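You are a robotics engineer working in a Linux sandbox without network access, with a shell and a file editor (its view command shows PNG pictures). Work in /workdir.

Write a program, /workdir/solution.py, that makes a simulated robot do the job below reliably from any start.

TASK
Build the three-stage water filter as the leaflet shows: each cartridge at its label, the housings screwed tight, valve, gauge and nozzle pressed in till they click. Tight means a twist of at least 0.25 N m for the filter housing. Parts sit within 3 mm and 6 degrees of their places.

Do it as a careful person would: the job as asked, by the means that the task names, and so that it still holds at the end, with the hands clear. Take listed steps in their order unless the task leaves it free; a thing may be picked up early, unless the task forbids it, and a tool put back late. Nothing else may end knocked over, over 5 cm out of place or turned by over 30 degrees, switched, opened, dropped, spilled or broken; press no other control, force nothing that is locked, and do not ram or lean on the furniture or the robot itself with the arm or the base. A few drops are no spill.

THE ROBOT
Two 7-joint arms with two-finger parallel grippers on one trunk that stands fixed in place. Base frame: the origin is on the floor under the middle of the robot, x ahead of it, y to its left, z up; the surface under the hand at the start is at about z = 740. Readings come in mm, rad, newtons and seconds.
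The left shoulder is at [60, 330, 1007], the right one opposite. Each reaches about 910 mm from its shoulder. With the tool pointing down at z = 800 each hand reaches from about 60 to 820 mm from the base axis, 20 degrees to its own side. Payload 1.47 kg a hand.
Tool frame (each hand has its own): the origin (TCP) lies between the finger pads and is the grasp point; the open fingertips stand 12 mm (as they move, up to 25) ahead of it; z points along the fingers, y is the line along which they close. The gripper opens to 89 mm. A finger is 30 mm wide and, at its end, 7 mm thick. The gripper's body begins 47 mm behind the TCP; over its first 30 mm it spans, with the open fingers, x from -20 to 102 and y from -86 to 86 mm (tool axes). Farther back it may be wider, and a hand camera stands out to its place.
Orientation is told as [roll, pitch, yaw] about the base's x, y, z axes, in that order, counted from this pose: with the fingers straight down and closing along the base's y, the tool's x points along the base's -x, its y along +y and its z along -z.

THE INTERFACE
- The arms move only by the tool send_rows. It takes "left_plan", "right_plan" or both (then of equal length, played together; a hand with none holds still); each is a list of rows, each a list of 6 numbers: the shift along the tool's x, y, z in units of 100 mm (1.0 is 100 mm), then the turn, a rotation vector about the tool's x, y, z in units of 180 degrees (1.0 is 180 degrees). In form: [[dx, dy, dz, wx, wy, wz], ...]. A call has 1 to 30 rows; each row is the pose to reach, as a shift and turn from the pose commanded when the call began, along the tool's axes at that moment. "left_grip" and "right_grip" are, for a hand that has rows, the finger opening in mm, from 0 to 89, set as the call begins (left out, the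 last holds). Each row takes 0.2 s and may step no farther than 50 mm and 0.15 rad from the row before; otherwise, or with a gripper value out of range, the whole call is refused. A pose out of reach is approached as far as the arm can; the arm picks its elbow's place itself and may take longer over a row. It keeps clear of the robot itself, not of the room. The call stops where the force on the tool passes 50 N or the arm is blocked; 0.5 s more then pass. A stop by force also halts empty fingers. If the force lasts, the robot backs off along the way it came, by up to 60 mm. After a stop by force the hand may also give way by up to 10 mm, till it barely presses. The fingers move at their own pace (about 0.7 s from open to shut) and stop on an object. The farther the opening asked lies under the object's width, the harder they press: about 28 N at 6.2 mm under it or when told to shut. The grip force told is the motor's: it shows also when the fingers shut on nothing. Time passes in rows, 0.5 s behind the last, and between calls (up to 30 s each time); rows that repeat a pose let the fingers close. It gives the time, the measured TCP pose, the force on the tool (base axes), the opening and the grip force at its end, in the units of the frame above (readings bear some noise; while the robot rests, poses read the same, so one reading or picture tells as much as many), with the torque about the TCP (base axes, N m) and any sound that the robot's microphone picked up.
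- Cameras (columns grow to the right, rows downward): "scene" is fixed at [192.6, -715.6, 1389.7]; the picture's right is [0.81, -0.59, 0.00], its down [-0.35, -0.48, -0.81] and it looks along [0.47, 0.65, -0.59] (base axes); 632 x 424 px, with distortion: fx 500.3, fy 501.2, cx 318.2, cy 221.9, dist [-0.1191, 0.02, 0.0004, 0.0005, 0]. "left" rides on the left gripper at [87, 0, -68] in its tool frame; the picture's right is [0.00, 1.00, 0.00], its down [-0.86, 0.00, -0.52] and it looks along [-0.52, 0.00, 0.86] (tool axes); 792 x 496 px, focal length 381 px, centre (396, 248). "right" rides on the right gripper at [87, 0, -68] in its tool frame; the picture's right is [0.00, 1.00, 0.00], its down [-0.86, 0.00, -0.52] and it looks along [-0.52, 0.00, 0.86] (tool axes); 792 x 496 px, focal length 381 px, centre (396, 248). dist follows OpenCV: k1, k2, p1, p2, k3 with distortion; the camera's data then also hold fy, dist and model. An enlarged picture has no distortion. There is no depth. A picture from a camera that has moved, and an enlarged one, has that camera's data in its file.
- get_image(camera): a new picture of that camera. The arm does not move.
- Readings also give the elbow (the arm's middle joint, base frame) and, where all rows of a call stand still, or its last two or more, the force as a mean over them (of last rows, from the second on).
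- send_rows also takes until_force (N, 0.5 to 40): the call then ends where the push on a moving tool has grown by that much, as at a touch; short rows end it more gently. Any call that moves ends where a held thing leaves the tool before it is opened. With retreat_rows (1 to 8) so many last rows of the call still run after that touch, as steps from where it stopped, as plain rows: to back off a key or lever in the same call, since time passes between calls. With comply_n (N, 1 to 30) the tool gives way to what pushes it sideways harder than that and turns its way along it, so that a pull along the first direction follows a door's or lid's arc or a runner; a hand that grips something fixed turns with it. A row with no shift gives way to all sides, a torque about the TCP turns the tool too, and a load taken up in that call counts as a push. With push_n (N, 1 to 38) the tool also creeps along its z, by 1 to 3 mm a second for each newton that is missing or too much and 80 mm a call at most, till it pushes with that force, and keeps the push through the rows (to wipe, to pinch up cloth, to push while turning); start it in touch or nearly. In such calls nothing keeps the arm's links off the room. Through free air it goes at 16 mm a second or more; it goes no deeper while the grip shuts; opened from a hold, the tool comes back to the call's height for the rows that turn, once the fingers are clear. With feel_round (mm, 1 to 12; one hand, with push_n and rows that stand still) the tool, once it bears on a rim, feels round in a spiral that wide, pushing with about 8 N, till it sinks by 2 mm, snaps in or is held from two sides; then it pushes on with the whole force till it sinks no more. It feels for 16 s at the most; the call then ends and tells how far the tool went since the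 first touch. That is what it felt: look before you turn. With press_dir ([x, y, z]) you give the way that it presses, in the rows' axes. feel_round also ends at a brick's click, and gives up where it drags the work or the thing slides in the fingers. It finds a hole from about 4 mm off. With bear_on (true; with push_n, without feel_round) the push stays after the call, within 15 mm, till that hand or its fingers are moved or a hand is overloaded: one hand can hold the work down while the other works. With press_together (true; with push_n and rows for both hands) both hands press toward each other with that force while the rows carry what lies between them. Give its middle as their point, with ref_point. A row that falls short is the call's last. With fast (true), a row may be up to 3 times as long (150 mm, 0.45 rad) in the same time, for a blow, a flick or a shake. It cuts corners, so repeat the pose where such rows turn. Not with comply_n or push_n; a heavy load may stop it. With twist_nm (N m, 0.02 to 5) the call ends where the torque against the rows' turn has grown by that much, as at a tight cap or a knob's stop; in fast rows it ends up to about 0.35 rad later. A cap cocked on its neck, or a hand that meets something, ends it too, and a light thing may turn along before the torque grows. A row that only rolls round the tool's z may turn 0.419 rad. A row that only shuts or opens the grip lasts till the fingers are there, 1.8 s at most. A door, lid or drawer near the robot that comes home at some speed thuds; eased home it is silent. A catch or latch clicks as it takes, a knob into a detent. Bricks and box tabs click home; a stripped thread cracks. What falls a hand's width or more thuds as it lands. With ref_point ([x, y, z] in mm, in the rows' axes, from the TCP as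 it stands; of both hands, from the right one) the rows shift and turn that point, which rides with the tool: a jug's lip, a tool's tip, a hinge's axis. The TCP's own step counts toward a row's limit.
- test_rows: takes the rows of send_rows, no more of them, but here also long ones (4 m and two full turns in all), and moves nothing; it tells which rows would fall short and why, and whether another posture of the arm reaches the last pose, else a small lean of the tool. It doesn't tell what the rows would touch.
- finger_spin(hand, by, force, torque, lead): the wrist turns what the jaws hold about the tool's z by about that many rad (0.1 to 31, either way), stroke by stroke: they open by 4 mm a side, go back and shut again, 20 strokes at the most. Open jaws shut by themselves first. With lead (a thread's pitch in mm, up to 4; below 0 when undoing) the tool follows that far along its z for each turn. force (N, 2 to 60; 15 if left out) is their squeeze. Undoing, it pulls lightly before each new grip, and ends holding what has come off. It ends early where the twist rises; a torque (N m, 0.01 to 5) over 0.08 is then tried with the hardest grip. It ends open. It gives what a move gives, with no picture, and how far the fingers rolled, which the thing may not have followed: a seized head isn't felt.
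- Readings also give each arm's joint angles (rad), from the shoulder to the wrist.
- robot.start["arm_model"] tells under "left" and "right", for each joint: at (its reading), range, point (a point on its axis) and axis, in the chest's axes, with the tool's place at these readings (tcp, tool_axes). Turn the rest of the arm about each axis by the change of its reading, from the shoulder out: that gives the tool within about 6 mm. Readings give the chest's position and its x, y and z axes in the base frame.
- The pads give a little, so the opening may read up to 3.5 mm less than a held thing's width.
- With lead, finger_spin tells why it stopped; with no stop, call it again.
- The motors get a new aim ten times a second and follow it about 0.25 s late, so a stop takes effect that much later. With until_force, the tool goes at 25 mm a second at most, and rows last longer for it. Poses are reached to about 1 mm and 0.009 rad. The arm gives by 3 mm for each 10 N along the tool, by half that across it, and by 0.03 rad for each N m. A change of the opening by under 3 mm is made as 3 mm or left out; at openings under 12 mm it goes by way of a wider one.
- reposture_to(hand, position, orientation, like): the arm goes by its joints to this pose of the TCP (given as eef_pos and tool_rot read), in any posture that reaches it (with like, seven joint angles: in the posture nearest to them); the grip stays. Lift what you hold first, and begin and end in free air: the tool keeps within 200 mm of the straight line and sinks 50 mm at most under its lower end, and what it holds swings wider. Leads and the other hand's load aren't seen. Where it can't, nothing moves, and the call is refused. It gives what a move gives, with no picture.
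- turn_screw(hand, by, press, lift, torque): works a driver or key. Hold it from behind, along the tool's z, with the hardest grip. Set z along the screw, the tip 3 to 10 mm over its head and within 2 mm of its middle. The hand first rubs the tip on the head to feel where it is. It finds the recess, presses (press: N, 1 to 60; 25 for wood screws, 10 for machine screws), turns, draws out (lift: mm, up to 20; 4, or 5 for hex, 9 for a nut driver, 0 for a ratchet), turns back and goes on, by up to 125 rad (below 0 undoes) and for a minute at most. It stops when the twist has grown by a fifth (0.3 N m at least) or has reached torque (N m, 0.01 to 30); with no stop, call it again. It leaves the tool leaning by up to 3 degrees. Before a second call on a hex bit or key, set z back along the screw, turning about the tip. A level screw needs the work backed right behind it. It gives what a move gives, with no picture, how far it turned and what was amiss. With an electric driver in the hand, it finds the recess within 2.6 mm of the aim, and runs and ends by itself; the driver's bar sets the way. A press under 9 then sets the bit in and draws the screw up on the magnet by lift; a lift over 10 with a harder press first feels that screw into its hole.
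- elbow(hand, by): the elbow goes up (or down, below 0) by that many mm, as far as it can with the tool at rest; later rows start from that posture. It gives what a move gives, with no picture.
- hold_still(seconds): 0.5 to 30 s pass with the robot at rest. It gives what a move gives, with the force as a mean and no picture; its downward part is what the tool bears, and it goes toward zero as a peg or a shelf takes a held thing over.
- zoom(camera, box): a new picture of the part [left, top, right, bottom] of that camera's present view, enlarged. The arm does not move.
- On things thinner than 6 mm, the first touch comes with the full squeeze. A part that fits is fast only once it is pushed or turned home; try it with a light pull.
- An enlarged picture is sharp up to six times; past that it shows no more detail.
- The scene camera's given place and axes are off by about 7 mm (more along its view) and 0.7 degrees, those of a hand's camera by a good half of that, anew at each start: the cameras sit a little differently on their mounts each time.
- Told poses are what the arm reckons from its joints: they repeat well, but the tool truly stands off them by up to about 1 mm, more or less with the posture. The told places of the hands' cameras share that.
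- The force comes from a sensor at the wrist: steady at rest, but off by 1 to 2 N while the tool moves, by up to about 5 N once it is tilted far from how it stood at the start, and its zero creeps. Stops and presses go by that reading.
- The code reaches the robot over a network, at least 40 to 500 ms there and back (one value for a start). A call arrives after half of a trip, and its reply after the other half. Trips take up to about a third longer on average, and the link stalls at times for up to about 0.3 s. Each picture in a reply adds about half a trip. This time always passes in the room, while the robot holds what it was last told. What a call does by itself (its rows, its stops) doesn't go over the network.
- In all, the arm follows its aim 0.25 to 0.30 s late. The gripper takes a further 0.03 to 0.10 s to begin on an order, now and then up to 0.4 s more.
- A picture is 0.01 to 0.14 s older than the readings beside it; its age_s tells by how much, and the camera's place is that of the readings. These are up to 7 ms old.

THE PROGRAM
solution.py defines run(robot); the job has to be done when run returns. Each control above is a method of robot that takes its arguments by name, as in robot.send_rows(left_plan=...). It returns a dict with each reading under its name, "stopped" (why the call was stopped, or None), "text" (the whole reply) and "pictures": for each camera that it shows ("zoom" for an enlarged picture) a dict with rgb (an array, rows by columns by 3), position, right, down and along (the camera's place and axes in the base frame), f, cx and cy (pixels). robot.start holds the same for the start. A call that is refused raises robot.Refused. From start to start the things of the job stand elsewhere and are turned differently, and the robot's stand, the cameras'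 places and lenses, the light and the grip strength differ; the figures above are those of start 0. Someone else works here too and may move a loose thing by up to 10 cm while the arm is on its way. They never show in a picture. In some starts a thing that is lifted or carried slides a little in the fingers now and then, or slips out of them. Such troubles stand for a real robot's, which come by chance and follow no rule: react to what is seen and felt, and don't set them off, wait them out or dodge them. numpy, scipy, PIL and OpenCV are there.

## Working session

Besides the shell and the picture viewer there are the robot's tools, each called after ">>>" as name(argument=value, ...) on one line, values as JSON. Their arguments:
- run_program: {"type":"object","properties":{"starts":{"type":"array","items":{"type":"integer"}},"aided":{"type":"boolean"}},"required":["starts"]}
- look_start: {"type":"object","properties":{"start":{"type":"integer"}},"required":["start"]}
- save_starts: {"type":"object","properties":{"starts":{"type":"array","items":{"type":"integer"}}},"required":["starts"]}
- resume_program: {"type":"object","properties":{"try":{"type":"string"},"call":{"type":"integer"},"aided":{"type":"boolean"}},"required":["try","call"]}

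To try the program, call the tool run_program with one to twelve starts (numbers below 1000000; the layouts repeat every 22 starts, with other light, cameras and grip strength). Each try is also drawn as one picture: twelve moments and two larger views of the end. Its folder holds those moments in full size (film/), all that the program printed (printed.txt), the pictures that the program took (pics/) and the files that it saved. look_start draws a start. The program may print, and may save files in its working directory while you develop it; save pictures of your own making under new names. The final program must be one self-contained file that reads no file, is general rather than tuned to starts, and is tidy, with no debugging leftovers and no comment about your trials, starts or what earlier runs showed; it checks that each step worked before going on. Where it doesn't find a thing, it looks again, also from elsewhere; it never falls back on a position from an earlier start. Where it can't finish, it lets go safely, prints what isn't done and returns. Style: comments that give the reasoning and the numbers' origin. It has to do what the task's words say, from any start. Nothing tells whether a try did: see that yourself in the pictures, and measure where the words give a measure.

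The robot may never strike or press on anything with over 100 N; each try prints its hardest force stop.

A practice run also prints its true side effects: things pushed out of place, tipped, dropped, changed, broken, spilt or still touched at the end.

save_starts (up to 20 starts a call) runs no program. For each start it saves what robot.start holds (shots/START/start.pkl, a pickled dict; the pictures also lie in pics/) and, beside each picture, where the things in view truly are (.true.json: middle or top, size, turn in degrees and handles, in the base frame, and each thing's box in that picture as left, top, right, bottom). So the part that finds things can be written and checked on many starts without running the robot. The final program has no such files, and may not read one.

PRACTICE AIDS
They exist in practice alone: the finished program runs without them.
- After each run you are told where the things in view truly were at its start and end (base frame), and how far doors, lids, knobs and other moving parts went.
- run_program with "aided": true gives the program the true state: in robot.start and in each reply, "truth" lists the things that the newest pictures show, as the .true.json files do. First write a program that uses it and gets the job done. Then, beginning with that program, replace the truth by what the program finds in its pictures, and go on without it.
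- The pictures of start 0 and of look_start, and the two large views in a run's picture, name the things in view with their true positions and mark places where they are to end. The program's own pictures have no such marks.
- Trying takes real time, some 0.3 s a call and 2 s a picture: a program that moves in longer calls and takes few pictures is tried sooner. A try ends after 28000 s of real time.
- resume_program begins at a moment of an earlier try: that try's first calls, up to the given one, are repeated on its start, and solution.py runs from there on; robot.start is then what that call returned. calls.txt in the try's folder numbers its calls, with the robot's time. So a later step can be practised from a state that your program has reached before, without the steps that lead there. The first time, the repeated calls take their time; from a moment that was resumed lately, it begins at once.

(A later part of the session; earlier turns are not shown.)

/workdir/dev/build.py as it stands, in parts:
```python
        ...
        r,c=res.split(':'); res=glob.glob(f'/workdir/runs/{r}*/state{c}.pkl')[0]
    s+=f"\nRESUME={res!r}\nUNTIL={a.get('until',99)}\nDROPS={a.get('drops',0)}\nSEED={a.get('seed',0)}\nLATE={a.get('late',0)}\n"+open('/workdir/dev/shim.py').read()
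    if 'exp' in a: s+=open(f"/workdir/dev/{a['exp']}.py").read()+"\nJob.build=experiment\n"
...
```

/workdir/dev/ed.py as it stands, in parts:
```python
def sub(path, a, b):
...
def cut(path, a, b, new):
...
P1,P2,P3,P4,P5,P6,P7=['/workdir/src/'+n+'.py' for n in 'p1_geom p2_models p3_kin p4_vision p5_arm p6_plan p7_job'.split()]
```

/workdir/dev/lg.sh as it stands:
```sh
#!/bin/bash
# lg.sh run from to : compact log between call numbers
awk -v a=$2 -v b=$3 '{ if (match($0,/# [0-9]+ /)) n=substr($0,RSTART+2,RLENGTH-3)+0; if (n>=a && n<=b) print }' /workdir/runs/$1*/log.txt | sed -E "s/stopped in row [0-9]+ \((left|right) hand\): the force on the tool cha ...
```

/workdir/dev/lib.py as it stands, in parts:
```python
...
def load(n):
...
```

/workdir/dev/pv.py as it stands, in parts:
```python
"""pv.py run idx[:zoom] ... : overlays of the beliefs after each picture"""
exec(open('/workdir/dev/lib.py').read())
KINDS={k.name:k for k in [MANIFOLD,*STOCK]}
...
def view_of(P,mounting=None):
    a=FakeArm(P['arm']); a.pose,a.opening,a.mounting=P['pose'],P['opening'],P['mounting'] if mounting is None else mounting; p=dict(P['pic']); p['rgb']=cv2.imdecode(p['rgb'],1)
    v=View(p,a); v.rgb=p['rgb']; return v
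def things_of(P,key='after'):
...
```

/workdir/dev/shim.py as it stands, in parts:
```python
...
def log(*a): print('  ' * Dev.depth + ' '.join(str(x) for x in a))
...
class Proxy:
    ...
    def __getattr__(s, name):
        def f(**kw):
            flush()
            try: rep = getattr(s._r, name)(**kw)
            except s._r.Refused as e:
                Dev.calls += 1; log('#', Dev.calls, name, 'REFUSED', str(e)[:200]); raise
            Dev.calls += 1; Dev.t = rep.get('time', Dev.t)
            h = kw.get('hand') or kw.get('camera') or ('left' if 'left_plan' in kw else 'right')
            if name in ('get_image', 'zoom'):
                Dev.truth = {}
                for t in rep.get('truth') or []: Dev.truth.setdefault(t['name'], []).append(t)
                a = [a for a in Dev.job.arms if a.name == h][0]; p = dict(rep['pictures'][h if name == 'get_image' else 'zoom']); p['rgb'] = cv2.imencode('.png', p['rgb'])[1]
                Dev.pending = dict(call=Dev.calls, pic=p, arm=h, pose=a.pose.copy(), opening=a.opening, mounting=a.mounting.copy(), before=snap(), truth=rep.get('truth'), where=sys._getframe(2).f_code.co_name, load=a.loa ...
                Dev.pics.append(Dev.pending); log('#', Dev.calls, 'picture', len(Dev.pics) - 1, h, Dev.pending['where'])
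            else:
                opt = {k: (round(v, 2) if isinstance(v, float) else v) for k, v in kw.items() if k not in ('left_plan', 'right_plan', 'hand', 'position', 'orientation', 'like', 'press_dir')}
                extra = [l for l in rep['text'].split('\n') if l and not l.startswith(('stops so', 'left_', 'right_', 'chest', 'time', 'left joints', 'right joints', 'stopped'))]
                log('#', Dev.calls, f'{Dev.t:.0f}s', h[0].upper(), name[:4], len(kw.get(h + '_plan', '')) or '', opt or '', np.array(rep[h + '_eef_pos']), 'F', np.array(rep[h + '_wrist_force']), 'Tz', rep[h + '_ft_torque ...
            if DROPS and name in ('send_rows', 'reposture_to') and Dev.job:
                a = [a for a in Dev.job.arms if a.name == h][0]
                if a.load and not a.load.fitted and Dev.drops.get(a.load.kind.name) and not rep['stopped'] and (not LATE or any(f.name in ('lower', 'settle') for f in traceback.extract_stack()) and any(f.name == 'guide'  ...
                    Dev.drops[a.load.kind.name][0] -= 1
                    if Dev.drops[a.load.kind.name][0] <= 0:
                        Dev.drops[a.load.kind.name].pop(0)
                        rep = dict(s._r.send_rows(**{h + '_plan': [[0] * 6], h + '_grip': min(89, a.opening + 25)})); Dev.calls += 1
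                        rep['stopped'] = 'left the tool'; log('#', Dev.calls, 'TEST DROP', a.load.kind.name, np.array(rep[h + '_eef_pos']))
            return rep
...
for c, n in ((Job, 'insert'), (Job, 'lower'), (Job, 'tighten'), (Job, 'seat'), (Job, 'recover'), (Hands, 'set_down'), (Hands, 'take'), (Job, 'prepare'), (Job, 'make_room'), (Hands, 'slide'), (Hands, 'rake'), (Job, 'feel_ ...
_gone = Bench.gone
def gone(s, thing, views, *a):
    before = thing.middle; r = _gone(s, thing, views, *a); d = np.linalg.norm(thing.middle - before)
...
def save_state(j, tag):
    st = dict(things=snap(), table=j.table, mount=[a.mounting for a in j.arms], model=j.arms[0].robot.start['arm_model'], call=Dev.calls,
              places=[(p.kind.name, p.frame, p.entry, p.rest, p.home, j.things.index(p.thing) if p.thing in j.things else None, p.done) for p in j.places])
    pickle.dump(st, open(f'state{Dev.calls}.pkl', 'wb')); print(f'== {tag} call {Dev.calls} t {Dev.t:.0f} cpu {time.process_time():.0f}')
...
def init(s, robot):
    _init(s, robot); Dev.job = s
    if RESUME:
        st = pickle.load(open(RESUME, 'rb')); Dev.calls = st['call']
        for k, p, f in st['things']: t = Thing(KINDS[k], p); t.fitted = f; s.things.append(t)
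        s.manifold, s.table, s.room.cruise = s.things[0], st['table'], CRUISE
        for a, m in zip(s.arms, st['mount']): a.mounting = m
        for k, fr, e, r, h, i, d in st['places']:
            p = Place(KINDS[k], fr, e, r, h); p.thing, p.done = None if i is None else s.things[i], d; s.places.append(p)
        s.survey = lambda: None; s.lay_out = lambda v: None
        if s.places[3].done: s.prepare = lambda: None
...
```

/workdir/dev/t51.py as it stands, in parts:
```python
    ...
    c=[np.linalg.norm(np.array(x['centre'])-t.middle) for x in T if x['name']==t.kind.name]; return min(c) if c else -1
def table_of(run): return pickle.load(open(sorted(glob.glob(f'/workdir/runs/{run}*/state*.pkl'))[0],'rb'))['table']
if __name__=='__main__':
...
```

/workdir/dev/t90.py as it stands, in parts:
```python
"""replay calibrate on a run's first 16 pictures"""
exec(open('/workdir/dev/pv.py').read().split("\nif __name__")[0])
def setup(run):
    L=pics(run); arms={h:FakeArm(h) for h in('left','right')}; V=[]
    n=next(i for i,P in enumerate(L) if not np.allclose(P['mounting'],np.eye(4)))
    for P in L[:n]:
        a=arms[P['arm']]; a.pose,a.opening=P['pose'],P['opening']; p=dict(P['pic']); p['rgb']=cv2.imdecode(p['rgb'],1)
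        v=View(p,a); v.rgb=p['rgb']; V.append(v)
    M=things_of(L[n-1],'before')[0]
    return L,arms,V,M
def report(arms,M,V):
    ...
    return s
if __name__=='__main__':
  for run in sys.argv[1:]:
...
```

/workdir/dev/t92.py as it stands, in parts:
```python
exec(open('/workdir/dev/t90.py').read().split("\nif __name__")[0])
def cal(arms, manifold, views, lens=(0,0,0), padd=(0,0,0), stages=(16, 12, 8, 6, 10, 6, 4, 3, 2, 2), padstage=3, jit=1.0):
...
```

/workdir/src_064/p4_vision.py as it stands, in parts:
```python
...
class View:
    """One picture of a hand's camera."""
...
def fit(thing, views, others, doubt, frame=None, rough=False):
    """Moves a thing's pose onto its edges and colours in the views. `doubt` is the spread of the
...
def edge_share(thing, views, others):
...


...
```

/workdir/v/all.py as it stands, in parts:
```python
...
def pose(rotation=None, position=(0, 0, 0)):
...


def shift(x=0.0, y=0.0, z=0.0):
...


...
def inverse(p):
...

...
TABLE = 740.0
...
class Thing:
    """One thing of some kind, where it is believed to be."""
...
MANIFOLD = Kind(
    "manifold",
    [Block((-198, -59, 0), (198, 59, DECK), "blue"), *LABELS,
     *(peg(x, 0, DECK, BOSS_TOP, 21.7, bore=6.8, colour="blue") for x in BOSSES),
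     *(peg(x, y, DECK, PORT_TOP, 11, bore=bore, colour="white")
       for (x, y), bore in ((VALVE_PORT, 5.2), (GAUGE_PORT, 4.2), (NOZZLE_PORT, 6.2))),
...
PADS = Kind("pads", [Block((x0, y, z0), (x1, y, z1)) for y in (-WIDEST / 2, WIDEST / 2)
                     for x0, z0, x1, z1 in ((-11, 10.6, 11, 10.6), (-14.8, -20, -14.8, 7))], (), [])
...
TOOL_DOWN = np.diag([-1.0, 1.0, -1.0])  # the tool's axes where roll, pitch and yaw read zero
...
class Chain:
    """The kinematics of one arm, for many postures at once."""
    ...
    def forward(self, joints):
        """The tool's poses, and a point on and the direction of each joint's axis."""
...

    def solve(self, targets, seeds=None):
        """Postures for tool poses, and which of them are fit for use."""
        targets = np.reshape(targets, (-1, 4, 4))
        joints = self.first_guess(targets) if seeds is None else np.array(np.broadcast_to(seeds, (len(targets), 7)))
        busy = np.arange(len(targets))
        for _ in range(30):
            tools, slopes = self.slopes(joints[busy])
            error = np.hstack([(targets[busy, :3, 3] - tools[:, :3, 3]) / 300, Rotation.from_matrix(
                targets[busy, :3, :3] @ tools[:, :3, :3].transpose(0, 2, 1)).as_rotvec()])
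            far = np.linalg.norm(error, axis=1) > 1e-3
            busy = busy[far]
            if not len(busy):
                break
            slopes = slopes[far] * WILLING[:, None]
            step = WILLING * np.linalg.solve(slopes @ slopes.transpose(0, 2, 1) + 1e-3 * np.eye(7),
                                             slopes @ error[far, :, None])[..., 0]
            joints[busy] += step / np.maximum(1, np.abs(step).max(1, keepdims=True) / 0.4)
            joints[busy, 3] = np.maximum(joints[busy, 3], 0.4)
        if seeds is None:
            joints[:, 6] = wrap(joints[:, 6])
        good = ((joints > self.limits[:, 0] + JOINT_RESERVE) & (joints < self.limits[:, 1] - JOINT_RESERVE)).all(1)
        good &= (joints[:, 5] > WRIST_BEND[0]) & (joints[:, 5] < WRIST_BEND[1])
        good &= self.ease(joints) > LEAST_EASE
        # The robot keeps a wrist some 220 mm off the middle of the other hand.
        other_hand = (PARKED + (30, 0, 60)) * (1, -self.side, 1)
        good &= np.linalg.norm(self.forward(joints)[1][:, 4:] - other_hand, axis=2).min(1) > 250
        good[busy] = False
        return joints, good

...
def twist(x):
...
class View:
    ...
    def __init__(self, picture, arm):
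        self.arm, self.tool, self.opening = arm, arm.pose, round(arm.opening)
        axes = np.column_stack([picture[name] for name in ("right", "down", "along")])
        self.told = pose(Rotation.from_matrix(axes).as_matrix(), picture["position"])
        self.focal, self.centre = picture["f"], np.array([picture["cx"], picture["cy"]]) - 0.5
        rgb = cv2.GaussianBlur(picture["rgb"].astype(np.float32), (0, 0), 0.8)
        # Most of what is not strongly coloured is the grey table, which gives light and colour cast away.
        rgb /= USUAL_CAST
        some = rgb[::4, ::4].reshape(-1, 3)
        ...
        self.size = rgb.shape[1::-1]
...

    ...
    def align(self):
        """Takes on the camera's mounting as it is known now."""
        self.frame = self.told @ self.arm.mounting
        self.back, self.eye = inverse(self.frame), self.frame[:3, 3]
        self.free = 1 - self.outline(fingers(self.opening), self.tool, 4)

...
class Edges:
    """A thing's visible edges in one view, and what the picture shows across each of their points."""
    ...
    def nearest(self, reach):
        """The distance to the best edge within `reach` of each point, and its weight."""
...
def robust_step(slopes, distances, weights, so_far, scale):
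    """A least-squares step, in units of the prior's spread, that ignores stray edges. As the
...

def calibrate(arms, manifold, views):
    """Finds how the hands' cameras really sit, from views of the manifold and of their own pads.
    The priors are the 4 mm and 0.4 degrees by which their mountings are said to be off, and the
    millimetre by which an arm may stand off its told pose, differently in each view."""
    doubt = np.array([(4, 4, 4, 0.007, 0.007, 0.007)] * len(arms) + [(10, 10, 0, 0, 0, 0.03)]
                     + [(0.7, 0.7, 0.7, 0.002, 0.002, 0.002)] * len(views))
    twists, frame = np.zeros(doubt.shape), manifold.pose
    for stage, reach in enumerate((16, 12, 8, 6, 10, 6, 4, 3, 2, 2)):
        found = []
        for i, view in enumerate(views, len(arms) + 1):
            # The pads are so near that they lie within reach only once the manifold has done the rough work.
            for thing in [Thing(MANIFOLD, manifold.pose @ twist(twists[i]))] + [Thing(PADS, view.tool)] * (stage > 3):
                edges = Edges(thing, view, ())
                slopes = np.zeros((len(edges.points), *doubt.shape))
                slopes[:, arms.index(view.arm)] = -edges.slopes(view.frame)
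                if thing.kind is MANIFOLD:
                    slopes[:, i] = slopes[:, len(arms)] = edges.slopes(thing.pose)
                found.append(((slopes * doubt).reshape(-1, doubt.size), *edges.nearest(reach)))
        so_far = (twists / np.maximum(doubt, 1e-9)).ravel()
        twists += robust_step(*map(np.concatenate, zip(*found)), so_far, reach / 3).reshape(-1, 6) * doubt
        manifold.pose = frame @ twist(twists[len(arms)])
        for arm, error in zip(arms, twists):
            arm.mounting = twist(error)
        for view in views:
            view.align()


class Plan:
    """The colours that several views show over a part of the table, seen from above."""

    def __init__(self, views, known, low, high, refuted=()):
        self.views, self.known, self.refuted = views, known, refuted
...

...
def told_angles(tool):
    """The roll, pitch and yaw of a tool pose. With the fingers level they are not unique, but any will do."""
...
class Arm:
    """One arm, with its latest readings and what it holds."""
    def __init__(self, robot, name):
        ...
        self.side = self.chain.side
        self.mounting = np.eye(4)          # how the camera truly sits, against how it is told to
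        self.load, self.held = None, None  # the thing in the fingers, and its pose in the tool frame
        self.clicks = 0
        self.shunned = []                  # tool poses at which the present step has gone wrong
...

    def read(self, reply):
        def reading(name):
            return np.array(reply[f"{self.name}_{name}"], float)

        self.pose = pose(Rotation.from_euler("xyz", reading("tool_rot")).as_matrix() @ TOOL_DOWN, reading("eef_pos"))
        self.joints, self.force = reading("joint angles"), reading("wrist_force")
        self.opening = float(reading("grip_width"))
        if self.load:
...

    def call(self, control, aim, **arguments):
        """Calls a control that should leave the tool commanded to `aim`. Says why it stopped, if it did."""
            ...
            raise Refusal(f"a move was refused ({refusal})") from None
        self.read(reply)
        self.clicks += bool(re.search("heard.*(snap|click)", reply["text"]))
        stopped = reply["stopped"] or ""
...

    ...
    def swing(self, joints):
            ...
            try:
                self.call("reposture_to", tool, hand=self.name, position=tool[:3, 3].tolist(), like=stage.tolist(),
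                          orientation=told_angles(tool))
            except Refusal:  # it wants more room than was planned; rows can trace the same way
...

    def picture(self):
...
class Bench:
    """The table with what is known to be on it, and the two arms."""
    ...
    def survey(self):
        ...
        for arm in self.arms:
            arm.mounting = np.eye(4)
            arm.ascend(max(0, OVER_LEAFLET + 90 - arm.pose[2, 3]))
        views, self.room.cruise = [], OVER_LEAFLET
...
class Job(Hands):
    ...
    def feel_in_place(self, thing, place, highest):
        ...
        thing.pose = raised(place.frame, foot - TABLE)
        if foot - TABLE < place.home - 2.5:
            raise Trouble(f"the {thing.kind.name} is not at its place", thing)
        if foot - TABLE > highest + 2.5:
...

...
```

```bash
cd /workdir; cat > dev/t93.py <<'E'
exec(open('/workdir/dev/t90.py').read().split("\nif __name__")[0])
def chains(run):
    st=pickle.load(open(sorted(glob.glob(f'/workdir/runs/{run}*/state*.pkl'))[0],'rb'))
    return {h:Chain(st['model'][h],shift(0.1,0,1007)) for h in('left','right')}
def cal(arms, manifold, views, sq=0.002, sb=0, stages=(16, 12, 8, 6, 10, 6, 4, 3, 2, 2), padstage=3, jit=1.0):
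    n=len(arms); 
    d=np.r_[[4,4,6,.007,.007,.007]+[sq]*7+[sb]*3]
    doubt=np.r_[d,d,(10,10,0,0,0,.03),np.tile(np.array((0.7, 0.7, 0.7, 0.002, 0.002, 0.002))*jit,len(views))]
    x,frame=np.zeros(len(doubt)),manifold.pose
    for v in views:
        if not hasattr(v,'told0'):
            v.told0,v.tool0=v.told,v.tool; v.q=v.arm.chain.solve(v.tool)[0][0]
    def update():
        for a,arm in enumerate(arms): arm.mounting=twist(x[16*a:16*a+6])
        manifold.pose=frame@twist(x[32:38])
        for v in views:
            a=arms.index(v.arm); c=v.arm.chain
            E=shift(*x[16*a+13:16*a+16])@c.forward(v.q+x[16*a+6:16*a+13])[0][0]@inverse(c.forward(v.q)[0][0])
            v.told,v.tool=E@v.told0,E@v.tool0; v.align()
    update()
    for stage, reach in enumerate(stages):
        found = []
        for i, view in enumerate(views):
            a=arms.index(view.arm); o=38+6*i
            for thing in [Thing(MANIFOLD, manifold.pose @ twist(x[o:o+6]))] + [Thing(PADS, view.tool)] * (stage > padstage):
                edges = Edges(thing, view, ())
                slopes = np.zeros((len(edges.points), len(doubt)))
                slopes[:, 16*a:16*a+6] = -edges.slopes(view.frame)
                if thing.kind is MANIFOLD:
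                    slopes[:, o:o+6] = slopes[:, 32:38] = edges.slopes(thing.pose)
                    _,p,ax=view.arm.chain.forward(view.q); S=edges.slopes(np.eye(4))
                    slopes[:,16*a+6:16*a+13]=-S@np.hstack([np.cross(p[0],ax[0]),ax[0]]).T
                    slopes[:,16*a+13:16*a+16]=-S[:,:3]
                found.append((slopes * doubt, *edges.nearest(reach)))
        x += robust_step(*map(np.concatenate, zip(*found)), x/np.maximum(doubt,1e-9), reach / 3) * doubt
        update()
    return x
def setup2(run):
    L,arms,V,M=setup(run)
    for h,c in chains(run).items(): arms[h].chain=c
    return L,arms,V,M
if __name__=='__main__':
  for run in sys.argv[1:]:
    L,arms,V,M=setup2(run); M0=M.pose
    for name,kw in (('plain',dict(sq=0)),('base',dict(sq=0,sb=2,jit=.7)),('q.001',dict(sq=.001,jit=.3)),('q.003',dict(sq=.003,jit=.3))):
        M.pose=M0
        x=cal(list(arms.values()),M,V,**kw); print(run[-4:],name,report(arms,M,V),'jit',np.abs(x[38:].reshape(-1,6)[:,:3]).max().round(1),flush=True)
        if kw['sq'] or kw.get('sb'): print('        ',(x[6:13]*1000).round(1),x[13:16],(x[22:29]*1000).round(1),x[29:32],' err at R close', (V[9].tool-V[9].tool0)[:3,3],'L',(V[13].tool-V[13].tool0)[:3,3])
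E
python3 dev/t93.py 069_start4013 069_start4018 069_start4005 069_start4008
```

```text
4013 plain M [638.9 -30.3] -90.00 | l [-0.4  3.4  1.8] [0.26 0.06 0.09] man 0.71 far 0.73 pads 0.72 | r [ 3.9  2.3 -3.7] [ 0.21 -0.19  0.39] man 0.41 far 0.69 pads 0.73 jit 3.1
4013 base M [639.  -30.6] -89.94 | l [-0.5  3.4  1.7] [0.29 0.07 0.05] man 0.75 far 0.73 pads 0.72 | r [ 3.4  2.2 -3.6] [0.22 0.03 0.36] man 0.65 far 0.73 pads 0.73 jit 1.2
         [0. 0. 0. 0. 0. 0. 0.] [-0.48 -0.15  0.23] [0. 0. 0. 0. 0. 0. 0.] [0.55 0.16 3.17]  err at R close [0.55 0.16 3.17] L [-0.48 -0.15  0.23]
4013 q.001 M [639.9 -30.1] -89.90 | l [-0.5  3.4  1.8] [0.26 0.1  0.06] man 0.76 far 0.73 pads 0.72 | r [ 3.1  2.1 -3.6] [0.14 0.18 0.33] man 0.74 far 0.76 pads 0.73 jit 0.7
         [-0.2 -0.2 -0.6 -0.4 -0.6 -0.   0.3] [0. 0. 0.] [-0.9 -3.8  0.6 -1.1  1.7 -1.1  0.7] [0. 0. 0.]  err at R close [0.61 0.48 2.71] L [0.37 0.3  0.29]
4013 q.003 M [639.8 -30.5] -89.92 | l [-0.5  3.3  1.8] [0.24 0.08 0.08] man 0.76 far 0.74 pads 0.72 | r [ 2.8  2.1 -3.6] [0.18 0.23 0.24] man 0.74 far 0.76 pads 0.73 jit 0.7
         [ 1.   0.3 -1.  -0.9 -0.8  0.1  1.4] [0. 0. 0.] [-2.7 -6.   1.4  1.3  2.5 -1.8  1.5] [0. 0. 0.]  err at R close [ 0.18 -0.23  2.79] L [ 0.29 -0.16  0.33]
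4018 plain M [640.7  19.9] -89.91 | l [2.9 1.5 1.2] [-0.03 -0.07  0.01] man 0.72 far 0.72 pads 0.58 | r [-4.   2.3  6.9] [-0.03 -0.03  0.21] man 0.55 far 0.63 pads 0.51 jit 1.7
4018 base M [640.6  19.9] -89.94 | l [2.8 1.5 1.3] [-0.09 -0.04  0.05] man 0.77 far 0.72 pads 0.59 | r [-4.   2.3  6.8] [-0.04 -0.04  0.24] man 0.56 far 0.65 pads 0.51 jit 1.9
         [0. 0. 0. 0. 0. 0. 0.] [ 0.52  0.21 -0.21] [0. 0. 0. 0. 0. 0. 0.] [-0.4  -0.09 -0.45]  err at R close [-0.4  -0.09 -0.45] L [ 0.52  0.21 -0.21]
4018 q.001 M [640.   19.8] -89.94 | l [2.8 1.4 1.4] [-0.11 -0.01  0.04] man 0.79 far 0.73 pads 0.58 | r [-4.2  2.4  6.8] [0.01 0.04 0.17] man 0.78 far 0.69 pads 0.51 jit 0.3
         [-0.1  0.4  0.2 -0.5 -0.6  0.4 -0.2] [0. 0. 0.] [ 0.3  0.6 -0.9 -0.2  2.7  2.5 -0.1] [0. 0. 0.]  err at R close [-0.72  0.11 -0.49] L [ 0.14 -0.01  0.01]
4018 q.003 M [640.2  19.9] -89.94 | l [2.6 1.4 1.3] [-0.12  0.03 -0.01] man 0.79 far 0.73 pads 0.58 | r [-4.2  2.3  6.8] [-0.01  0.04  0.18] man 0.79 far 0.69 pads 0.51 jit 0.3
         [-0.6  1.1  0.6 -1.3 -0.7  0.7 -1.3] [0. 0. 0.] [ 0.4  1.6 -1.3 -1.5  3.3  2.8 -0.8] [0. 0. 0.]  err at R close [-0.64  0.21 -0.68] L [ 0.4  -0.02 -0.02]
4005 plain M [639.9  69.9] -90.03 | l [ 3.4  6.9 -4.7] [ 0.15  0.05 -0.15] man 0.78 far 0.78 pads 0.83 | r [ 1.6 -2.9  3.6] [ 0.32 -0.43 -0.02] man 0.73 far 0.71 pads 0.45 jit 1.0
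4005 base M [640.   69.9] -90.04 | l [ 3.4  6.9 -4.7] [ 0.17  0.08 -0.14] man 0.79 far 0.78 pads 0.83 | r [ 1.7 -3.3  4.3] [ 0.28 -0.43 -0.01] man 0.77 far 0.72 pads 0.45 jit 0.7
         [0. 0. 0. 0. 0. 0. 0.] [-0.07  0.53  0.17] [0. 0. 0. 0. 0. 0. 0.] [ 0.24 -0.41  1.27]  err at R close [ 0.24 -0.41  1.27] L [-0.07  0.53  0.17]
4005 q.001 M [640.1  69.9] -90.06 | l [ 3.4  6.9 -4.7] [ 0.17  0.09 -0.13] man 0.81 far 0.78 pads 0.83 | r [ 1.9 -3.3  4.2] [ 0.25 -0.5   0.02] man 0.77 far 0.72 pads 0.45 jit 0.2
         [-0.7 -0.1  0.  -0.5  0.1  0.9 -0.7] [0. 0. 0.] [-0.6 -1.4  0.2 -0.1 -1.1  0.7 -0.3] [0. 0. 0.]  err at R close [ 0.2  -0.49  0.94] L [0.39 0.49 0.25]
4005 q.003 M [640.1  69.4] -90.07 | l [ 3.2  6.9 -4.7] [ 0.17  0.14 -0.19] man 0.81 far 0.78 pads 0.83 | r [ 1.6 -3.1  3.9] [ 0.3  -0.44 -0.07] man 0.77 far 0.72 pads 0.47 jit 0.2
         [-1.   0.7  0.8 -1.4  0.4  0.9 -2.1] [0. 0. 0.] [-1.8 -2.1  0.9  0.8 -1.2  0.7  0.8] [0. 0. 0.]  err at R close [ 0.31 -1.07  1.03] L [0.56 0.18 0.24]
4008 plain M [640.3 -29.9] -90.00 | l [-0.2 -3.9  1.3] [ 0.01 -0.11 -0.17] man 0.78 far 0.79 pads 0.67 | r [-0.4  2.6 -1.4] [ 0.05 -0.09 -0.68] man 0.79 far 0.74 pads 0.74 jit 0.9
4008 base M [640.2 -29.9] -90.00 | l [-0.3 -3.9  1.3] [-0.   -0.09 -0.18] man 0.77 far 0.79 pads 0.67 | r [-0.3  2.6 -1.4] [ 0.05 -0.12 -0.68] man 0.79 far 0.74 pads 0.74 jit 0.8
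         [0. 0. 0. 0. 0. 0. 0.] [-0.07  0.03 -0.18] [0. 0. 0. 0. 0. 0. 0.] [-0.08 -0.13 -0.29]  err at R close [-0.08 -0.13 -0.29] L [-0.07  0.03 -0.18]
4008 q.001 M [640.3 -30. ] -89.99 | l [-0.2 -3.9  1.3] [ 0.01 -0.11 -0.16] man 0.81 far 0.79 pads 0.67 | r [-0.3  2.5 -1.4] [ 0.05 -0.14 -0.66] man 0.79 far 0.74 pads 0.74 jit 0.3
         [-0.4  0.7  0.4 -1.1  0.4  1.1  0.2] [0. 0. 0.] [ 0.2  0.4 -0.  -0.2 -0.5  0.1 -0.3] [0. 0. 0.]  err at R close [ 0.01  0.06 -0.13] L [0.34 0.03 0.07]
4008 q.003 M [640.6 -30.3] -90.00 | l [-0.2 -3.9  1.3] [-0.02 -0.12 -0.14] man 0.82 far 0.79 pads 0.67 | r [-0.2  2.5 -1.4] [ 0.05 -0.15 -0.65] man 0.79 far 0.74 pads 0.74 jit 0.3
         [-1.3  2.6  1.5 -3.4  0.7  1.4  0.3] [0. 0. 0.] [-0.2  0.9 -0.1 -0.8 -0.6  0.2 -0.7] [0. 0. 0.]  err at R close [ 0.3  -0.12 -0.11] L [ 0.86 -0.35  0.04]
```

```bash
cd /workdir; cp -r src src_069; cat dev/ed.py; python3 - <<'E'
exec(open('/workdir/dev/ed.py').read())
# --- kinematics
sub(P3,'''    def solve(self, targets, seeds=None):''','''    def screws(self, joints):
        """The twist, in the base frame, by which a turn of each joint moves the hand."""
        _, (points,), (axes,) = self.forward(joints)
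        return np.hstack([np.cross(points, axes), axes])

    def solve(self, targets, seeds=None):''')
# --- view
sub(P4,'''        self.arm, self.tool, self.opening = arm, arm.pose, round(arm.opening)
        axes = np.column_stack([picture[name] for name in ("right", "down", "along")])
        self.told = pose(Rotation.from_matrix(axes).as_matrix(), picture["position"])
''','''        self.arm, self.joints, self.opening = arm, arm.joints, round(arm.opening)
        axes = np.column_stack([picture[name] for name in ("right", "down", "along")])
        self.told_camera, self.told_tool = pose(Rotation.from_matrix(axes).as_matrix(), picture["position"]), arm.told
''')
sub(P4,'''        """Takes on the camera's mounting as it is known now."""
        self.frame = self.told @ self.arm.mounting
''','''        """Takes on the errors of the arm and of the camera's mounting as they are known now."""
        correction = self.arm.correction_at(self.joints)
        self.tool, self.frame = correction @ self.told_tool, correction @ self.told_camera @ self.arm.mounting
''')
cut(P4,'def calibrate(','class Plan:','''def calibrate(arms, manifold, views):
    """Finds how the hands' cameras really sit and how far the joints' readings are off, from views of
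    the manifold and of the hands' own pads. The priors are the 4 mm and 0.4 degrees by which the
    mountings are said to be off, and joint errors that put a tool off by about the millimetre that is
    told. The last joint only rolls the tool, so it is left out. What else is amiss differs from view to view."""
    count = len(arms)
    doubt = np.array([(4, 4, 6, 0.007, 0.007, 0.007)] * count + [(0.001,) * 6] * count + [(10, 10, 0, 0, 0, 0.03)]
                     + [(0.25, 0.25, 0.25, 0.0007, 0.0007, 0.0007)] * len(views))
    errors, frame = np.zeros(doubt.shape), manifold.pose
    for stage, reach in enumerate((16, 12, 8, 6, 10, 6, 4, 3, 2, 2)):
        found = []
        for i, view in enumerate(views, 2 * count + 1):
            # The pads are so near that they lie within reach only once the manifold has done the rough work.
            for thing in [Thing(MANIFOLD, manifold.pose @ twist(errors[i]))] + [Thing(PADS, view.tool)] * (stage > 3):
                edges, side = Edges(thing, view, ()), arms.index(view.arm)
                slopes = np.zeros((len(edges.points), *doubt.shape))
                slopes[:, side] = -edges.slopes(view.frame)
                if thing.kind is MANIFOLD:
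                    slopes[:, count + side] = -edges.slopes(np.eye(4)) @ view.arm.chain.screws(view.joints)[:6].T
                    slopes[:, i] = slopes[:, 2 * count] = edges.slopes(thing.pose)
                found.append(((slopes * doubt).reshape(-1, doubt.size), *edges.nearest(reach)))
        so_far = (errors / np.maximum(doubt, 1e-9)).ravel()
        errors += robust_step(*map(np.concatenate, zip(*found)), so_far, reach / 3).reshape(-1, 6) * doubt
        manifold.pose = frame @ twist(errors[2 * count])
        for arm, mounting, offsets in zip(arms, errors, errors[count:]):
            arm.mounting, arm.offsets = twist(mounting), np.append(offsets, 0)
        for view in views:
            view.align()


''')
# --- arm
sub(P5,'''        self.mounting = np.eye(4)          # how the camera truly sits, against how it is told to
''','''        self.mounting = np.eye(4)          # how the camera truly sits, against how it is told to
        self.offsets = np.zeros(7)         # how far the joints truly stand off their readings
''')
sub(P5,'''        self.pose = pose(Rotation.from_euler("xyz", reading("tool_rot")).as_matrix() @ TOOL_DOWN, reading("eef_pos"))
        self.joints, self.force = reading("joint angles"), reading("wrist_force")
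''','''        self.told = pose(Rotation.from_euler("xyz", reading("tool_rot")).as_matrix() @ TOOL_DOWN, reading("eef_pos"))
        self.joints, self.force = reading("joint angles"), reading("wrist_force")
        self.correction = self.correction_at(self.joints)
        self.pose = self.correction @ self.told
''')
sub(P5,'''    def read(self, reply):
''','''    def correction_at(self, joints):
        """What turns a told pose into the true one, in some posture."""
        return twist(self.offsets @ self.chain.screws(joints))

    def read(self, reply):
''')
sub(P5,'''        self.read(reply)
        self.clicks''','''        before = inverse(self.correction)
        self.read(reply)
        aim = aim if aim is None else self.correction @ before @ aim  # the robot itself goes by the told poses
        self.clicks''')
sub(P5,'''self.call("reposture_to", tool, hand=self.name, position=tool[:3, 3].tolist(), like=stage.tolist(),
                          orientation=told_angles(tool))''','''self.call("reposture_to", self.correction @ tool, hand=self.name, position=tool[:3, 3].tolist(),
                          like=stage.tolist(), orientation=told_angles(tool))''')
sub(P7,'''            arm.mounting = np.eye(4)
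''','''            arm.mounting, arm.offsets = np.eye(4), np.zeros(7)
''')
E
grep -n "FakeArm\|\.told\b" dev/*.py | grep -v "^dev/t9" | head -40; sed -n 1,60p dev/t25.py
```

```text
def sub(path, a, b):
    s=open(path).read(); assert s.count(a)==1, (path, a, s.count(a)); open(path,'w').write(s.replace(a,b))
def cut(path, a, b, new):
    s=open(path).read(); assert s.count(a)==1, (path,a,s.count(a)); i=s.index(a); j=s.index(b,i); open(path,'w').write(s[:i]+new+s[j:])
P1,P2,P3,P4,P5,P6,P7=['/workdir/src/'+n+'.py' for n in 'p1_geom p2_models p3_kin p4_vision p5_arm p6_plan p7_job'.split()]
dev/ba.py:8:        s.told=pose(u@v,pic['position']); s.f=pic['f']; s.c=np.array([pic['cx'],pic['cy']]); s.rgb=pic['rgb']
dev/ba.py:29:    def cam(v,p): return v.told@twist([p.get(v.hand+str(i),0) for i in range(6)])
dev/ba.py:71:    T=v.told@twist([par.get(v.hand+str(i),0) for i in range(6)]); im=np.ascontiguousarray(v.rgb[...,::-1]).copy()
dev/lib.py:13:class FakeArm:
dev/lib.py:16:    arms={h:FakeArm(h) for h in('left','right')}; V=[]
dev/pv.py:6:    a=FakeArm(P['arm']); a.pose,a.opening,a.mounting=P['pose'],P['opening'],P['mounting'] if mounting is None else mounting; p=dict(P['pic']); p['rgb']=cv2.imdecode(p['rgb'],1)
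dev/t43.py:4:    arms={h:FakeArm(h) for h in('left','right')}; V=[]
# kinematic dry run of the whole job, with routes
exec(open('/workdir/dev/t6.py').read().split("if __name__")[0])
import traceback
class Fake:
    class Refused(Exception): pass
    def __init__(s,n): s.start=R(n).start; s.calls=0; s.repos=0; s.notes=[]
    def bind(s,arms): s.arms={a.name:a for a in arms}; s.state={a.name:[a.joints.copy(),a.chain.forward(a.joints)[0][0],89.] for a in arms}
    def reply(s,text='',stopped=None):
        s.calls+=1; r=dict(text=text,stopped=stopped)
        for h,(q,T,w) in s.state.items():
            r.update({h+'_tool_rot':Rotation.from_matrix(T[:3,:3]@TOOL_DOWN).as_euler('xyz'),h+'_eef_pos':T[:3,3],h+'_joint angles':q,h+'_wrist_force':[0,0,0],h+'_grip_width':w})
        return r
    def send_rows(s,**k):
        h='left' if 'left_plan' in k else 'right'; st=s.state[h]; a=s.arms[h]; T0=a.aim; text=''
        if h+'_grip' in k: st[2]=max(k[h+'_grip'],10)
        prev=T0
        for row in k[h+'_plan']:
            T=T0@shift(*np.array(row[:3])*100)@turn(*np.array(row[3:])*math.pi)
            if apart(prev,T)>50 or twisted(prev,T)>0.15: raise s.Refused('step')
            prev=T
            if row is k[h+'_plan'][-1] or apart(T,st[1])>20 or twisted(T,st[1])>.1:
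                q,g=a.chain.solve(T,st[0]); st[0]=q[0]; st[1]=T
                if not g[0]:
                    F=a.chain.forward(q)[0][0]; s.notes.append(f'ik {h} {T[:3,3].round()} ease {a.chain.ease(q)[0]:.2f} err {apart(F,T):.0f} {[f.name for f in traceback.extract_stack()][-8:-3]}')
        return s.reply(text)
    def reposture_to(s,hand,position,like,orientation):
        st=s.state[hand]; st[0]=np.array(like); st[1]=s.arms[hand].chain.forward(st[0])[0][0]; s.repos+=1; return s.reply()
    def finger_spin(s,**k): return s.reply(stopped='torque')
Arm.picture=lambda s:None
Arm.touch=lambda s,t,f,step=0:bool(s.line(t))
Arm.press=lambda s,m,d:setattr(s,'clicks',s.clicks+1)
_fit=fit; fit=lambda *a,**k:None
class Dry(Job):
    def __init__(s,n):
        s.fake=Fake(n); super().__init__(s.fake); s.fake.bind(s.arms); s.n=n; s.out=f'{n}:'
    def survey(s):
        K,s.table,m=pickle.load(open(f'/workdir/data/w{s.n}.pkl','rb')); T=[Thing(KINDS[k],p) for k,p in K]
        for arm in s.arms: arm.line(raised(arm.aim,max(0,OVER_LEAFLET+90-arm.pose[2,3])))
        s.out+=f' o{len(s.overview())}'; s.things+=T[:2]; s.manifold=T[0]; T[0].fitted=True; s.room.cruise=CRUISE
        middle=apply(s.manifold.pose,(0,0,DECK))
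        s.out+=f" views {[len(s.look_round(arm,middle+(0,50*arm.side,0),270,4)) for arm in s.arms[::-1]]}"
        s.things+=T[2:]; return []
    def gone(s,*a): return False
    def measure_load(s,*a): pass
    def mouth(s,p,v): return apply(p.frame,(0,0,p.entry)),p.frame[:3,3]
    def see_seated(s,t,p,v): t.pose=raised(p.frame,p.home)
    def seen_at(s,*a): return 1
    def feel_in_place(s,t,p,h):
        arm,_=s.set_fingers_on(t,0); arm.line(raised(arm.aim,HOVER)); t.pose=raised(p.frame,p.home)
    def close_on(s,arm,t,held,a,b): arm.grip(max(b-6,6)); arm.load,arm.held=t,held
    def lower(s,arm,h,way): arm.line(raised(way[-1],4))
    def inspect(s,p):
        n=len(s.look_round(s.working_arm(),apply(p.frame,(0,0,75)),230,3)); s.out+=f' i{n}'; a=s.working_arm(); s.look_down(apply(p.frame,(0,0,75)),170); s.out+='='if a is s.working_arm() else 'X'
        t=p.thing; t.pose=shift(*p.frame[:2,3],TABLE+(p.home if s.clicks()>p.clicks else p.rest))@upright(t.pose)
    def cock(s,ring,stance,f):
        side=unit(stance.tool[:3,1]*(1,1,0)); side*=np.sign(side@(stance.tool[:3,3]-ring.middle)); before=ring.pose
        s.out+=f' cock{min(s.cocking_ways(ring,side,pose(stance.tool[:3,:3])))[0]:.1f}'
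        super().cock(ring,stance,f)
    def take(s,t,plan):
        m=plan(); k=t.kind
```

```bash
cd /workdir; python3 - <<'E'
exec(open('/workdir/dev/ed.py').read())
L='/workdir/dev/lib.py'
sub(L,'''class FakeArm:
    def __init__(s,h): s.name=h; s.mounting=np.eye(4)
''','''_MODEL=pickle.load(open('/workdir/runs/069_start4013/state48.pkl','rb'))['model']
CHAINS={h:Chain(_MODEL[h],shift(0.1,0,1007)) for h in('left','right')}
class FakeArm:
    correction_at=Arm.correction_at
    def __init__(s,h): s.name=h; s.mounting=np.eye(4); s.offsets=np.zeros(7); s.chain=CHAINS[h]; s.q=None; s._told=None
    @property
    def told(s): return s.pose if s._told is None else s._told
    @property
    def joints(s): return s.chain.solve(s.told)[0][0] if s.q is None else s.q
''')
sub('/workdir/dev/pv.py',"    v=View(p,a); v.rgb=p['rgb']; return v","    a.q,a._told,a.offsets=P.get('joints'),P.get('told'),P.get('offsets',np.zeros(7))\n    v=View(p,a); v.rgb=p['rgb']; return v")
S='/workdir/dev/shim.py'
sub(S,"mounting=a.mounting.copy(), before","mounting=a.mounting.copy(), joints=a.joints.copy(), told=a.told.copy(), offsets=a.offsets.copy(), before")
sub(S,"mount=[a.mounting for a in j.arms],","mount=[a.mounting for a in j.arms], offsets=[a.offsets for a in j.arms],")
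sub(S,"        for a, m in zip(s.arms, st['mount']): a.mounting = m\n","        for a, m, o in zip(s.arms, st['mount'], st.get('offsets', np.zeros((2, 7)))): a.mounting, a.offsets = m, o\n")
sub(S,"_gone = Bench.gone\n","""_cal = calibrate
def calibrate(arms, m, views):
    _cal(arms, m, views); log('calibrated', m.pose[:2, 3], *[f'{a.name} {a.mounting[:3,3]} {a.offsets[:6] * 1000} share {edge_share(m, [v for v in views if v.arm is a][-4:], ()):.2f}' for a in arms])
_gone = Bench.gone
""")
sub('/workdir/dev/t90.py',"a.pose,a.opening=P['pose'],P['opening']; p=","a.pose,a.opening,a.q,a._told=P['pose'],P['opening'],P.get('joints'),P.get('told'); p=")
E
cat > dev/t94.py <<'E'
"""held-out check of the calibration: manifold offset in later close pictures, old against new"""
exec(open('/workdir/dev/t90.py').read().split("\nif __name__")[0])
SRC=open('/workdir/src/p4_vision.py').read(); SRC=SRC[SRC.index('def calibrate('):SRC.index('class Plan:')]
def variant(sq,jit):
    g=dict(globals()); exec(SRC.replace('(0.001,) * 6',f'({sq},) * 6').replace('(0.25, 0.25, 0.25, 0.0007, 0.0007, 0.0007)',str((jit,)*3+(jit*0.0028,)*3)),g); return g['calibrate']
VAR=[(0,.7),(.0007,.25),(.001,.25),(.001,.12),(.0015,.25),(.0015,.12)]
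out={k:[] for k in VAR}
for run in sys.argv[1:]:
    L,arms,V,M=setup(run); M0=M.pose
    later=[P for P in L[len(V):] if P['where'] in('aim','insert')][::2]
    W=[]
    for P in later:
        v=view_of(P); v.arm=arms[P['arm']]; W.append((v,things_of(P)[1:]))
    s=run
    for k in VAR:
        for a in arms.values(): a.mounting,a.offsets=np.eye(4),np.zeros(7)
        for v in V: v.align()
        M.pose=M0; variant(*k)(list(arms.values()),M,V); e=[]
        for v,T in W:
            v.align(); m=Thing(MANIFOLD,M.pose); fit(m,[v],T,(1.2,1.2,1.2,0,0,0)); e.append((m.pose-M.pose)[:3,3])
        e=np.array(e); out[k].append(e); s+=f' | {M.pose[0,3]:.1f} {np.sqrt((e**2).sum(1).mean()):.2f}'
        if k==(.001,.25): q=' '.join(str((a.offsets[:6]*1000).round(1)) for a in arms.values())
    print(s,q,flush=True)
for k in VAR: e=np.vstack(out[k]); print(k,'rms',np.sqrt((e**2).mean(0)),'mean',e.mean(0),'p95',np.percentile(np.linalg.norm(e,axis=1),95).round(2))
E
export OMP_NUM_THREADS=1 OPENBLAS_NUM_THREADS=1; (python3 dev/t94.py 069_start4013 069_start4005 069_start4008 069_start4009 069_start4017 069_start4018 > v/o1.txt &  python3 dev/t94.py 064_start3003 064_start3005 064_start3008 064_start3010 064_start3011 064_start3012 > v/o2.txt; wait); cat v/o1.txt v/o2.txt
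```

```text
069_start4013 | 638.9 2.76 | 639.9 1.23 | 639.9 1.21 | 640.0 1.09 | 639.9 1.20 | 640.0 1.09 [-0.3 -0.2 -0.6 -0.3 -0.5 -0. ] [-1.  -3.8  0.7 -1.3  1.8 -1.1]
069_start4005 | 639.9 0.94 | 640.1 0.91 | 640.1 0.95 | 640.0 0.95 | 640.1 0.98 | 640.1 0.97 [-0.7 -0.1  0.  -0.5  0.1  0.8] [-0.5 -1.5  0.2 -0.1 -1.1  0.7]
069_start4008 | 640.3 1.16 | 640.3 1.06 | 640.3 1.05 | 640.2 1.03 | 640.4 1.06 | 640.3 1.05 [-0.4  0.7  0.4 -1.   0.4  1. ] [ 0.1  0.4  0.1 -0.2 -0.6  0. ]
069_start4009 | 640.5 0.98 | 640.5 0.93 | 640.5 0.93 | 640.4 0.90 | 640.6 0.93 | 640.5 0.91 [-0.2  0.4  0.2 -0.9  0.1  0.5] [ 0.2  0.2  0.  -0.2 -0.   0.5]
069_start4017 | 640.8 1.17 | 640.6 0.93 | 640.6 0.93 | 640.5 0.90 | 640.6 0.93 | 640.5 0.93 [-0.6  1.   0.7 -0.6  0.2  0.2] [ 0.6 -0.6  0.9 -0.3  0.3  0.9]
069_start4018 | 640.7 1.43 | 640.1 1.04 | 640.0 1.02 | 640.0 1.02 | 640.1 1.02 | 640.0 1.00 [-0.2  0.3  0.2 -0.4 -0.6  0.4] [ 0.3  0.5 -0.8 -0.2  2.6  2.4]
(0, 0.7) rms [0.64 0.77 1.09] mean [-0.08 -0.11  0.06] p95 3.18
(0.0007, 0.25) rms [0.5  0.55 0.69] mean [-0.05 -0.01  0.24] p95 1.47
(0.001, 0.25) rms [0.5  0.55 0.68] mean [-0.05 -0.01  0.25] p95 1.51
(0.001, 0.12) rms [0.48 0.53 0.67] mean [-0.04  0.03  0.22] p95 1.52
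(0.0015, 0.25) rms [0.5  0.57 0.68] mean [-0.06  0.    0.25] p95 1.55
(0.0015, 0.12) rms [0.49 0.54 0.67] mean [-0.05  0.03  0.22] p95 1.55
064_start3003 | 639.9 1.08 | 640.0 0.92 | 640.0 0.89 | 640.0 0.87 | 640.1 0.87 | 640.1 0.85 [-0.3 -0.4 -0.8 -0.1 -0.1 -0.1] [-0.3 -0.1  1.7 -0.1  0.9 -0.1]
064_start3005 | 641.1 1.00 | 641.0 0.91 | 641.1 0.93 | 641.1 0.94 | 641.2 0.93 | 641.2 0.96 [-0.5  1.   1.7 -1.  -1.2  0.4] [ 0.2 -0.2 -0.1 -0.3 -0.2  1. ]
064_start3008 | 640.5 1.09 | 640.2 0.95 | 640.2 0.94 | 640.2 0.91 | 640.3 0.94 | 640.2 0.91 [ 0.3  0.4  1.2  0.4 -0.2  0. ] [-0.5  0.3 -0.3 -0.5 -0.4 -0.2]
064_start3010 | 639.9 1.15 | 640.0 1.05 | 640.0 1.05 | 640.0 1.06 | 640.1 1.06 | 640.0 1.07 [ 0.2  0.2 -0.1 -0.9 -0.1 -0.7] [ 0.7 -0.4 -0.1 -0.2  0.   0.4]
064_start3011 | 639.5 1.11 | 639.6 0.88 | 639.6 0.88 | 639.6 0.87 | 639.7 0.88 | 639.6 0.88 [-0.1 -0.2  0.2 -0.4  0.4  0.2] [-0.1 -0.   0.1 -0.2 -0.4 -1.2]
064_start3012 | 640.3 1.34 | 640.3 0.87 | 640.2 0.88 | 640.1 0.89 | 640.2 0.90 | 640.1 0.91 [-0.6  0.2 -0.4  0.1  0.3  0.5] [-0.3  0.4 -0.9  0.8 -1.2  1. ]
(0, 0.7) rms [0.64 0.7  0.63] mean [-0.03 -0.    0.17] p95 1.93
(0.0007, 0.25) rms [0.45 0.55 0.61] mean [-0.    0.09  0.19] p95 1.56
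(0.001, 0.25) rms [0.46 0.54 0.6 ] mean [-0.01  0.09  0.18] p95 1.51
(0.001, 0.12) rms [0.45 0.54 0.61] mean [-0.    0.08  0.15] p95 1.57
(0.0015, 0.25) rms [0.47 0.55 0.59] mean [-0.02  0.09  0.15] p95 1.53
(0.0015, 0.12) rms [0.45 0.54 0.61] mean [-0.01  0.08  0.14] p95 1.51
```

```bash
cd /workdir; python3 - <<'E'
exec(open('/workdir/dev/ed.py').read())
sub(P4,"(0.25, 0.25, 0.25, 0.0007, 0.0007, 0.0007)","(0.15, 0.15, 0.15, 0.0004, 0.0004, 0.0004)")
sub(P7,"        if foot - TABLE < place.home - 2.5:\n","        if foot - TABLE < place.home - 5:  # with nothing there, the fingers go at least 7 mm lower\n")
E
dev/lg.sh 069_start4013 362 500 "repo|send" | head -90
```

```text
== 4 core tube call 362 t 635 cpu 84
> take core tube
 > come_to core tube
 # 368 picture 74 right come_to
 gone? core tube False moved 1.6 
 < come_to right lean 15/15 cost 0.1 w 12 s 0 o 26 back 0/0 
> insert core tube
 # 377 picture 75 right aim
 > measure_load
 < measure_load [638.4 -32.6 803.1] share 0.50 
 > mouth core tube
 < mouth [-1.6 -1.2 43.4]
 > lower
 > feel_in_place core tube core tube
 > set_fingers_on core tube
 < set_fingers_on 26.7
Trying again, as the core tube is not at its place.
> recover
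 # 396 picture 76 right pictures_from
 # 398 picture 77 right pictures_from
 # 401 picture 78 right pictures_from
 # 404 picture 79 right pictures_from
 > take_stock
 gone? fitting block False moved 4.1 
 gone? inlet valve False moved 2.7 
 gone? pressure gauge False moved 6.4 
 gone? outlet nozzle False moved 1.6 
 # 406 picture 80 right pictures_from
 # 409 picture 81 right pictures_from
 # 412 picture 82 right pictures_from
 < take_stock missing ['core tube']
 # 417 picture 83 left pictures_from
 # 419 picture 84 left pictures_from
 # 421 picture 85 left pictures_from
 # 424 picture 86 left pictures_from
 # 428 picture 87 right pictures_from
 # 430 picture 88 right pictures_from
 # 432 picture 89 right pictures_from
 # 434 picture 90 right pictures_from
 > take_stock
 gone? seal holder False moved 3.2 
 gone? tube block False moved 2.3 
 gone? inlet valve False moved 3.4 
 gone? pressure gauge False moved 2.6 
 gone? core tube False moved 2.5 
 # 437 picture 91 right pictures_from
 # 440 picture 92 right pictures_from
 # 443 picture 93 right pictures_from
 < take_stock missing ['core tube']
> take core tube
 > come_to core tube
 # 446 picture 94 right come_to
 gone? tube block False moved 2.3 
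 gone? core tube False moved 1.5 
 < come_to right lean 15/15 cost 0.1 w 12 s 0 o 26 back 0/0 
> insert core tube
 # 454 picture 95 right aim
 > measure_load
 < measure_load [647.3 -30.4 817.7] share 0.36 
 > mouth core tube
 < mouth [-1.3 -1.3 43.3]
 # 456 picture 96 right aim
 > measure_load
 < measure_load [642.6 -31. 818.1] share 0.36 
 > mouth core tube
 < mouth [-1.7 -1.4 43.4]
 # 458 picture 97 right aim
 > measure_load
 < measure_load [638.4 -31.5 799.1] share 0.42 
 > mouth core tube
 < mouth [-1.5 -1.6 43.3]
 > lower
 # 470 picture 98 right aim
 > measure_load
 < measure_load [641.4 -32.3 808.7] share 0.25 
 > mouth core tube
 < mouth [-1.4 -1.3 43.5]
 > lower
 # 481 picture 99 right aim
 > measure_load
 < measure_load [637.6 -32.7 807.7] share 0.27 
 > mouth core tube
 < mouth [-1.6 -1.7 43.4]
 > lower
Trying again, as the core tube does not go into its place.
> recover
 > set_down
```

```bash
cd /workdir; dev/lg.sh 069_start4013 606 800 "repo|send" | head -90
```

```text
Trying again, as the core tube does not go into its place.
> recover
 > set_down
 # 616 picture 125 left set_down
 gone? core tube False moved 19.2 
 # 620 picture 126 left pictures_from
 # 623 picture 127 left pictures_from
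 # 626 picture 128 left pictures_from
 # 628 picture 129 left pictures_from
 > take_stock
 gone? core tube True moved 0.0 
 # 632 picture 130 right pictures_from
 # 635 picture 131 right pictures_from
 # 638 picture 132 right pictures_from
 # 643 picture 133 left pictures_from
 # 645 picture 134 left pictures_from
 # 647 picture 135 left pictures_from
 < take_stock missing ['core tube', 'core tube']
 # 650 picture 136 left pictures_from
 # 652 picture 137 left pictures_from
 # 654 picture 138 left pictures_from
 # 657 picture 139 left pictures_from
 # 661 picture 140 right pictures_from
 # 663 picture 141 right pictures_from
 # 665 picture 142 right pictures_from
 # 668 picture 143 right pictures_from
 > take_stock
 # 673 picture 144 left pictures_from
 # 675 picture 145 left pictures_from
 # 677 picture 146 left pictures_from
 # 679 picture 147 left pictures_from
 # 681 picture 148 left pictures_from
 # 683 picture 149 left pictures_from
 < take_stock missing ['core tube']
> take core tube
 > come_to core tube
 # 687 picture 150 left come_to
 gone? core tube False moved 1.6 
 < come_to left lean 15/15 cost 0.1 w 13 s 0 o 27 back 0/0 
> insert core tube
 # 697 picture 151 left aim
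 > measure_load
 < measure_load [639.2 -31.9 793.8] share 0.52 
 > mouth core tube
 < mouth [-0.1 -0.6 43.7]
 > lower
 # 705 picture 152 left insert
 > seen_at core tube
 < seen_at merit 0.34 
== 5 core tube call 705 t 1405 cpu 233
Trying again, as no core tube is to be seen.
> recover
 # 711 picture 153 right pictures_from
 # 713 picture 154 right pictures_from
 # 716 picture 155 right pictures_from
 # 718 picture 156 right pictures_from
 > take_stock
 gone? seal holder False moved 3.4 
 gone? outlet nozzle False moved 1.9 
 < take_stock missing ['core tube']
 # 723 picture 157 left pictures_from
 # 725 picture 158 left pictures_from
 # 727 picture 159 left pictures_from
 # 730 picture 160 left pictures_from
 # 734 picture 161 right pictures_from
 # 736 picture 162 right pictures_from
 # 738 picture 163 right pictures_from
 # 740 picture 164 right pictures_from
 > take_stock
 gone? seal holder False moved 3.0 
 # 745 picture 165 left pictures_from
 # 747 picture 166 left pictures_from
 # 749 picture 167 left pictures_from
 < take_stock missing ['core tube']
Trying again, as no core tube is to be seen.
> recover
 # 754 picture 168 right pictures_from
 # 756 picture 169 right pictures_from
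 # 759 picture 170 right pictures_from
 # 761 picture 171 right pictures_from
 > take_stock
 gone? inlet valve False moved 4.6 
 # 766 picture 172 left pictures_from
 # 768 picture 173 left pictures_from
 # 770 picture 174 left pictures_from
 < take_stock missing ['core tube']
 # 773 picture 175 left pictures_from
 # 775 picture 176 left pictures_from
 # 777 picture 177 left pictures_from
 # 779 picture 178 left pictures_from
```

```bash
cd /workdir; python3 dev/pv.py 069_start4013 76 77 78 79 160 164 raw
```

```text
(no output)
```

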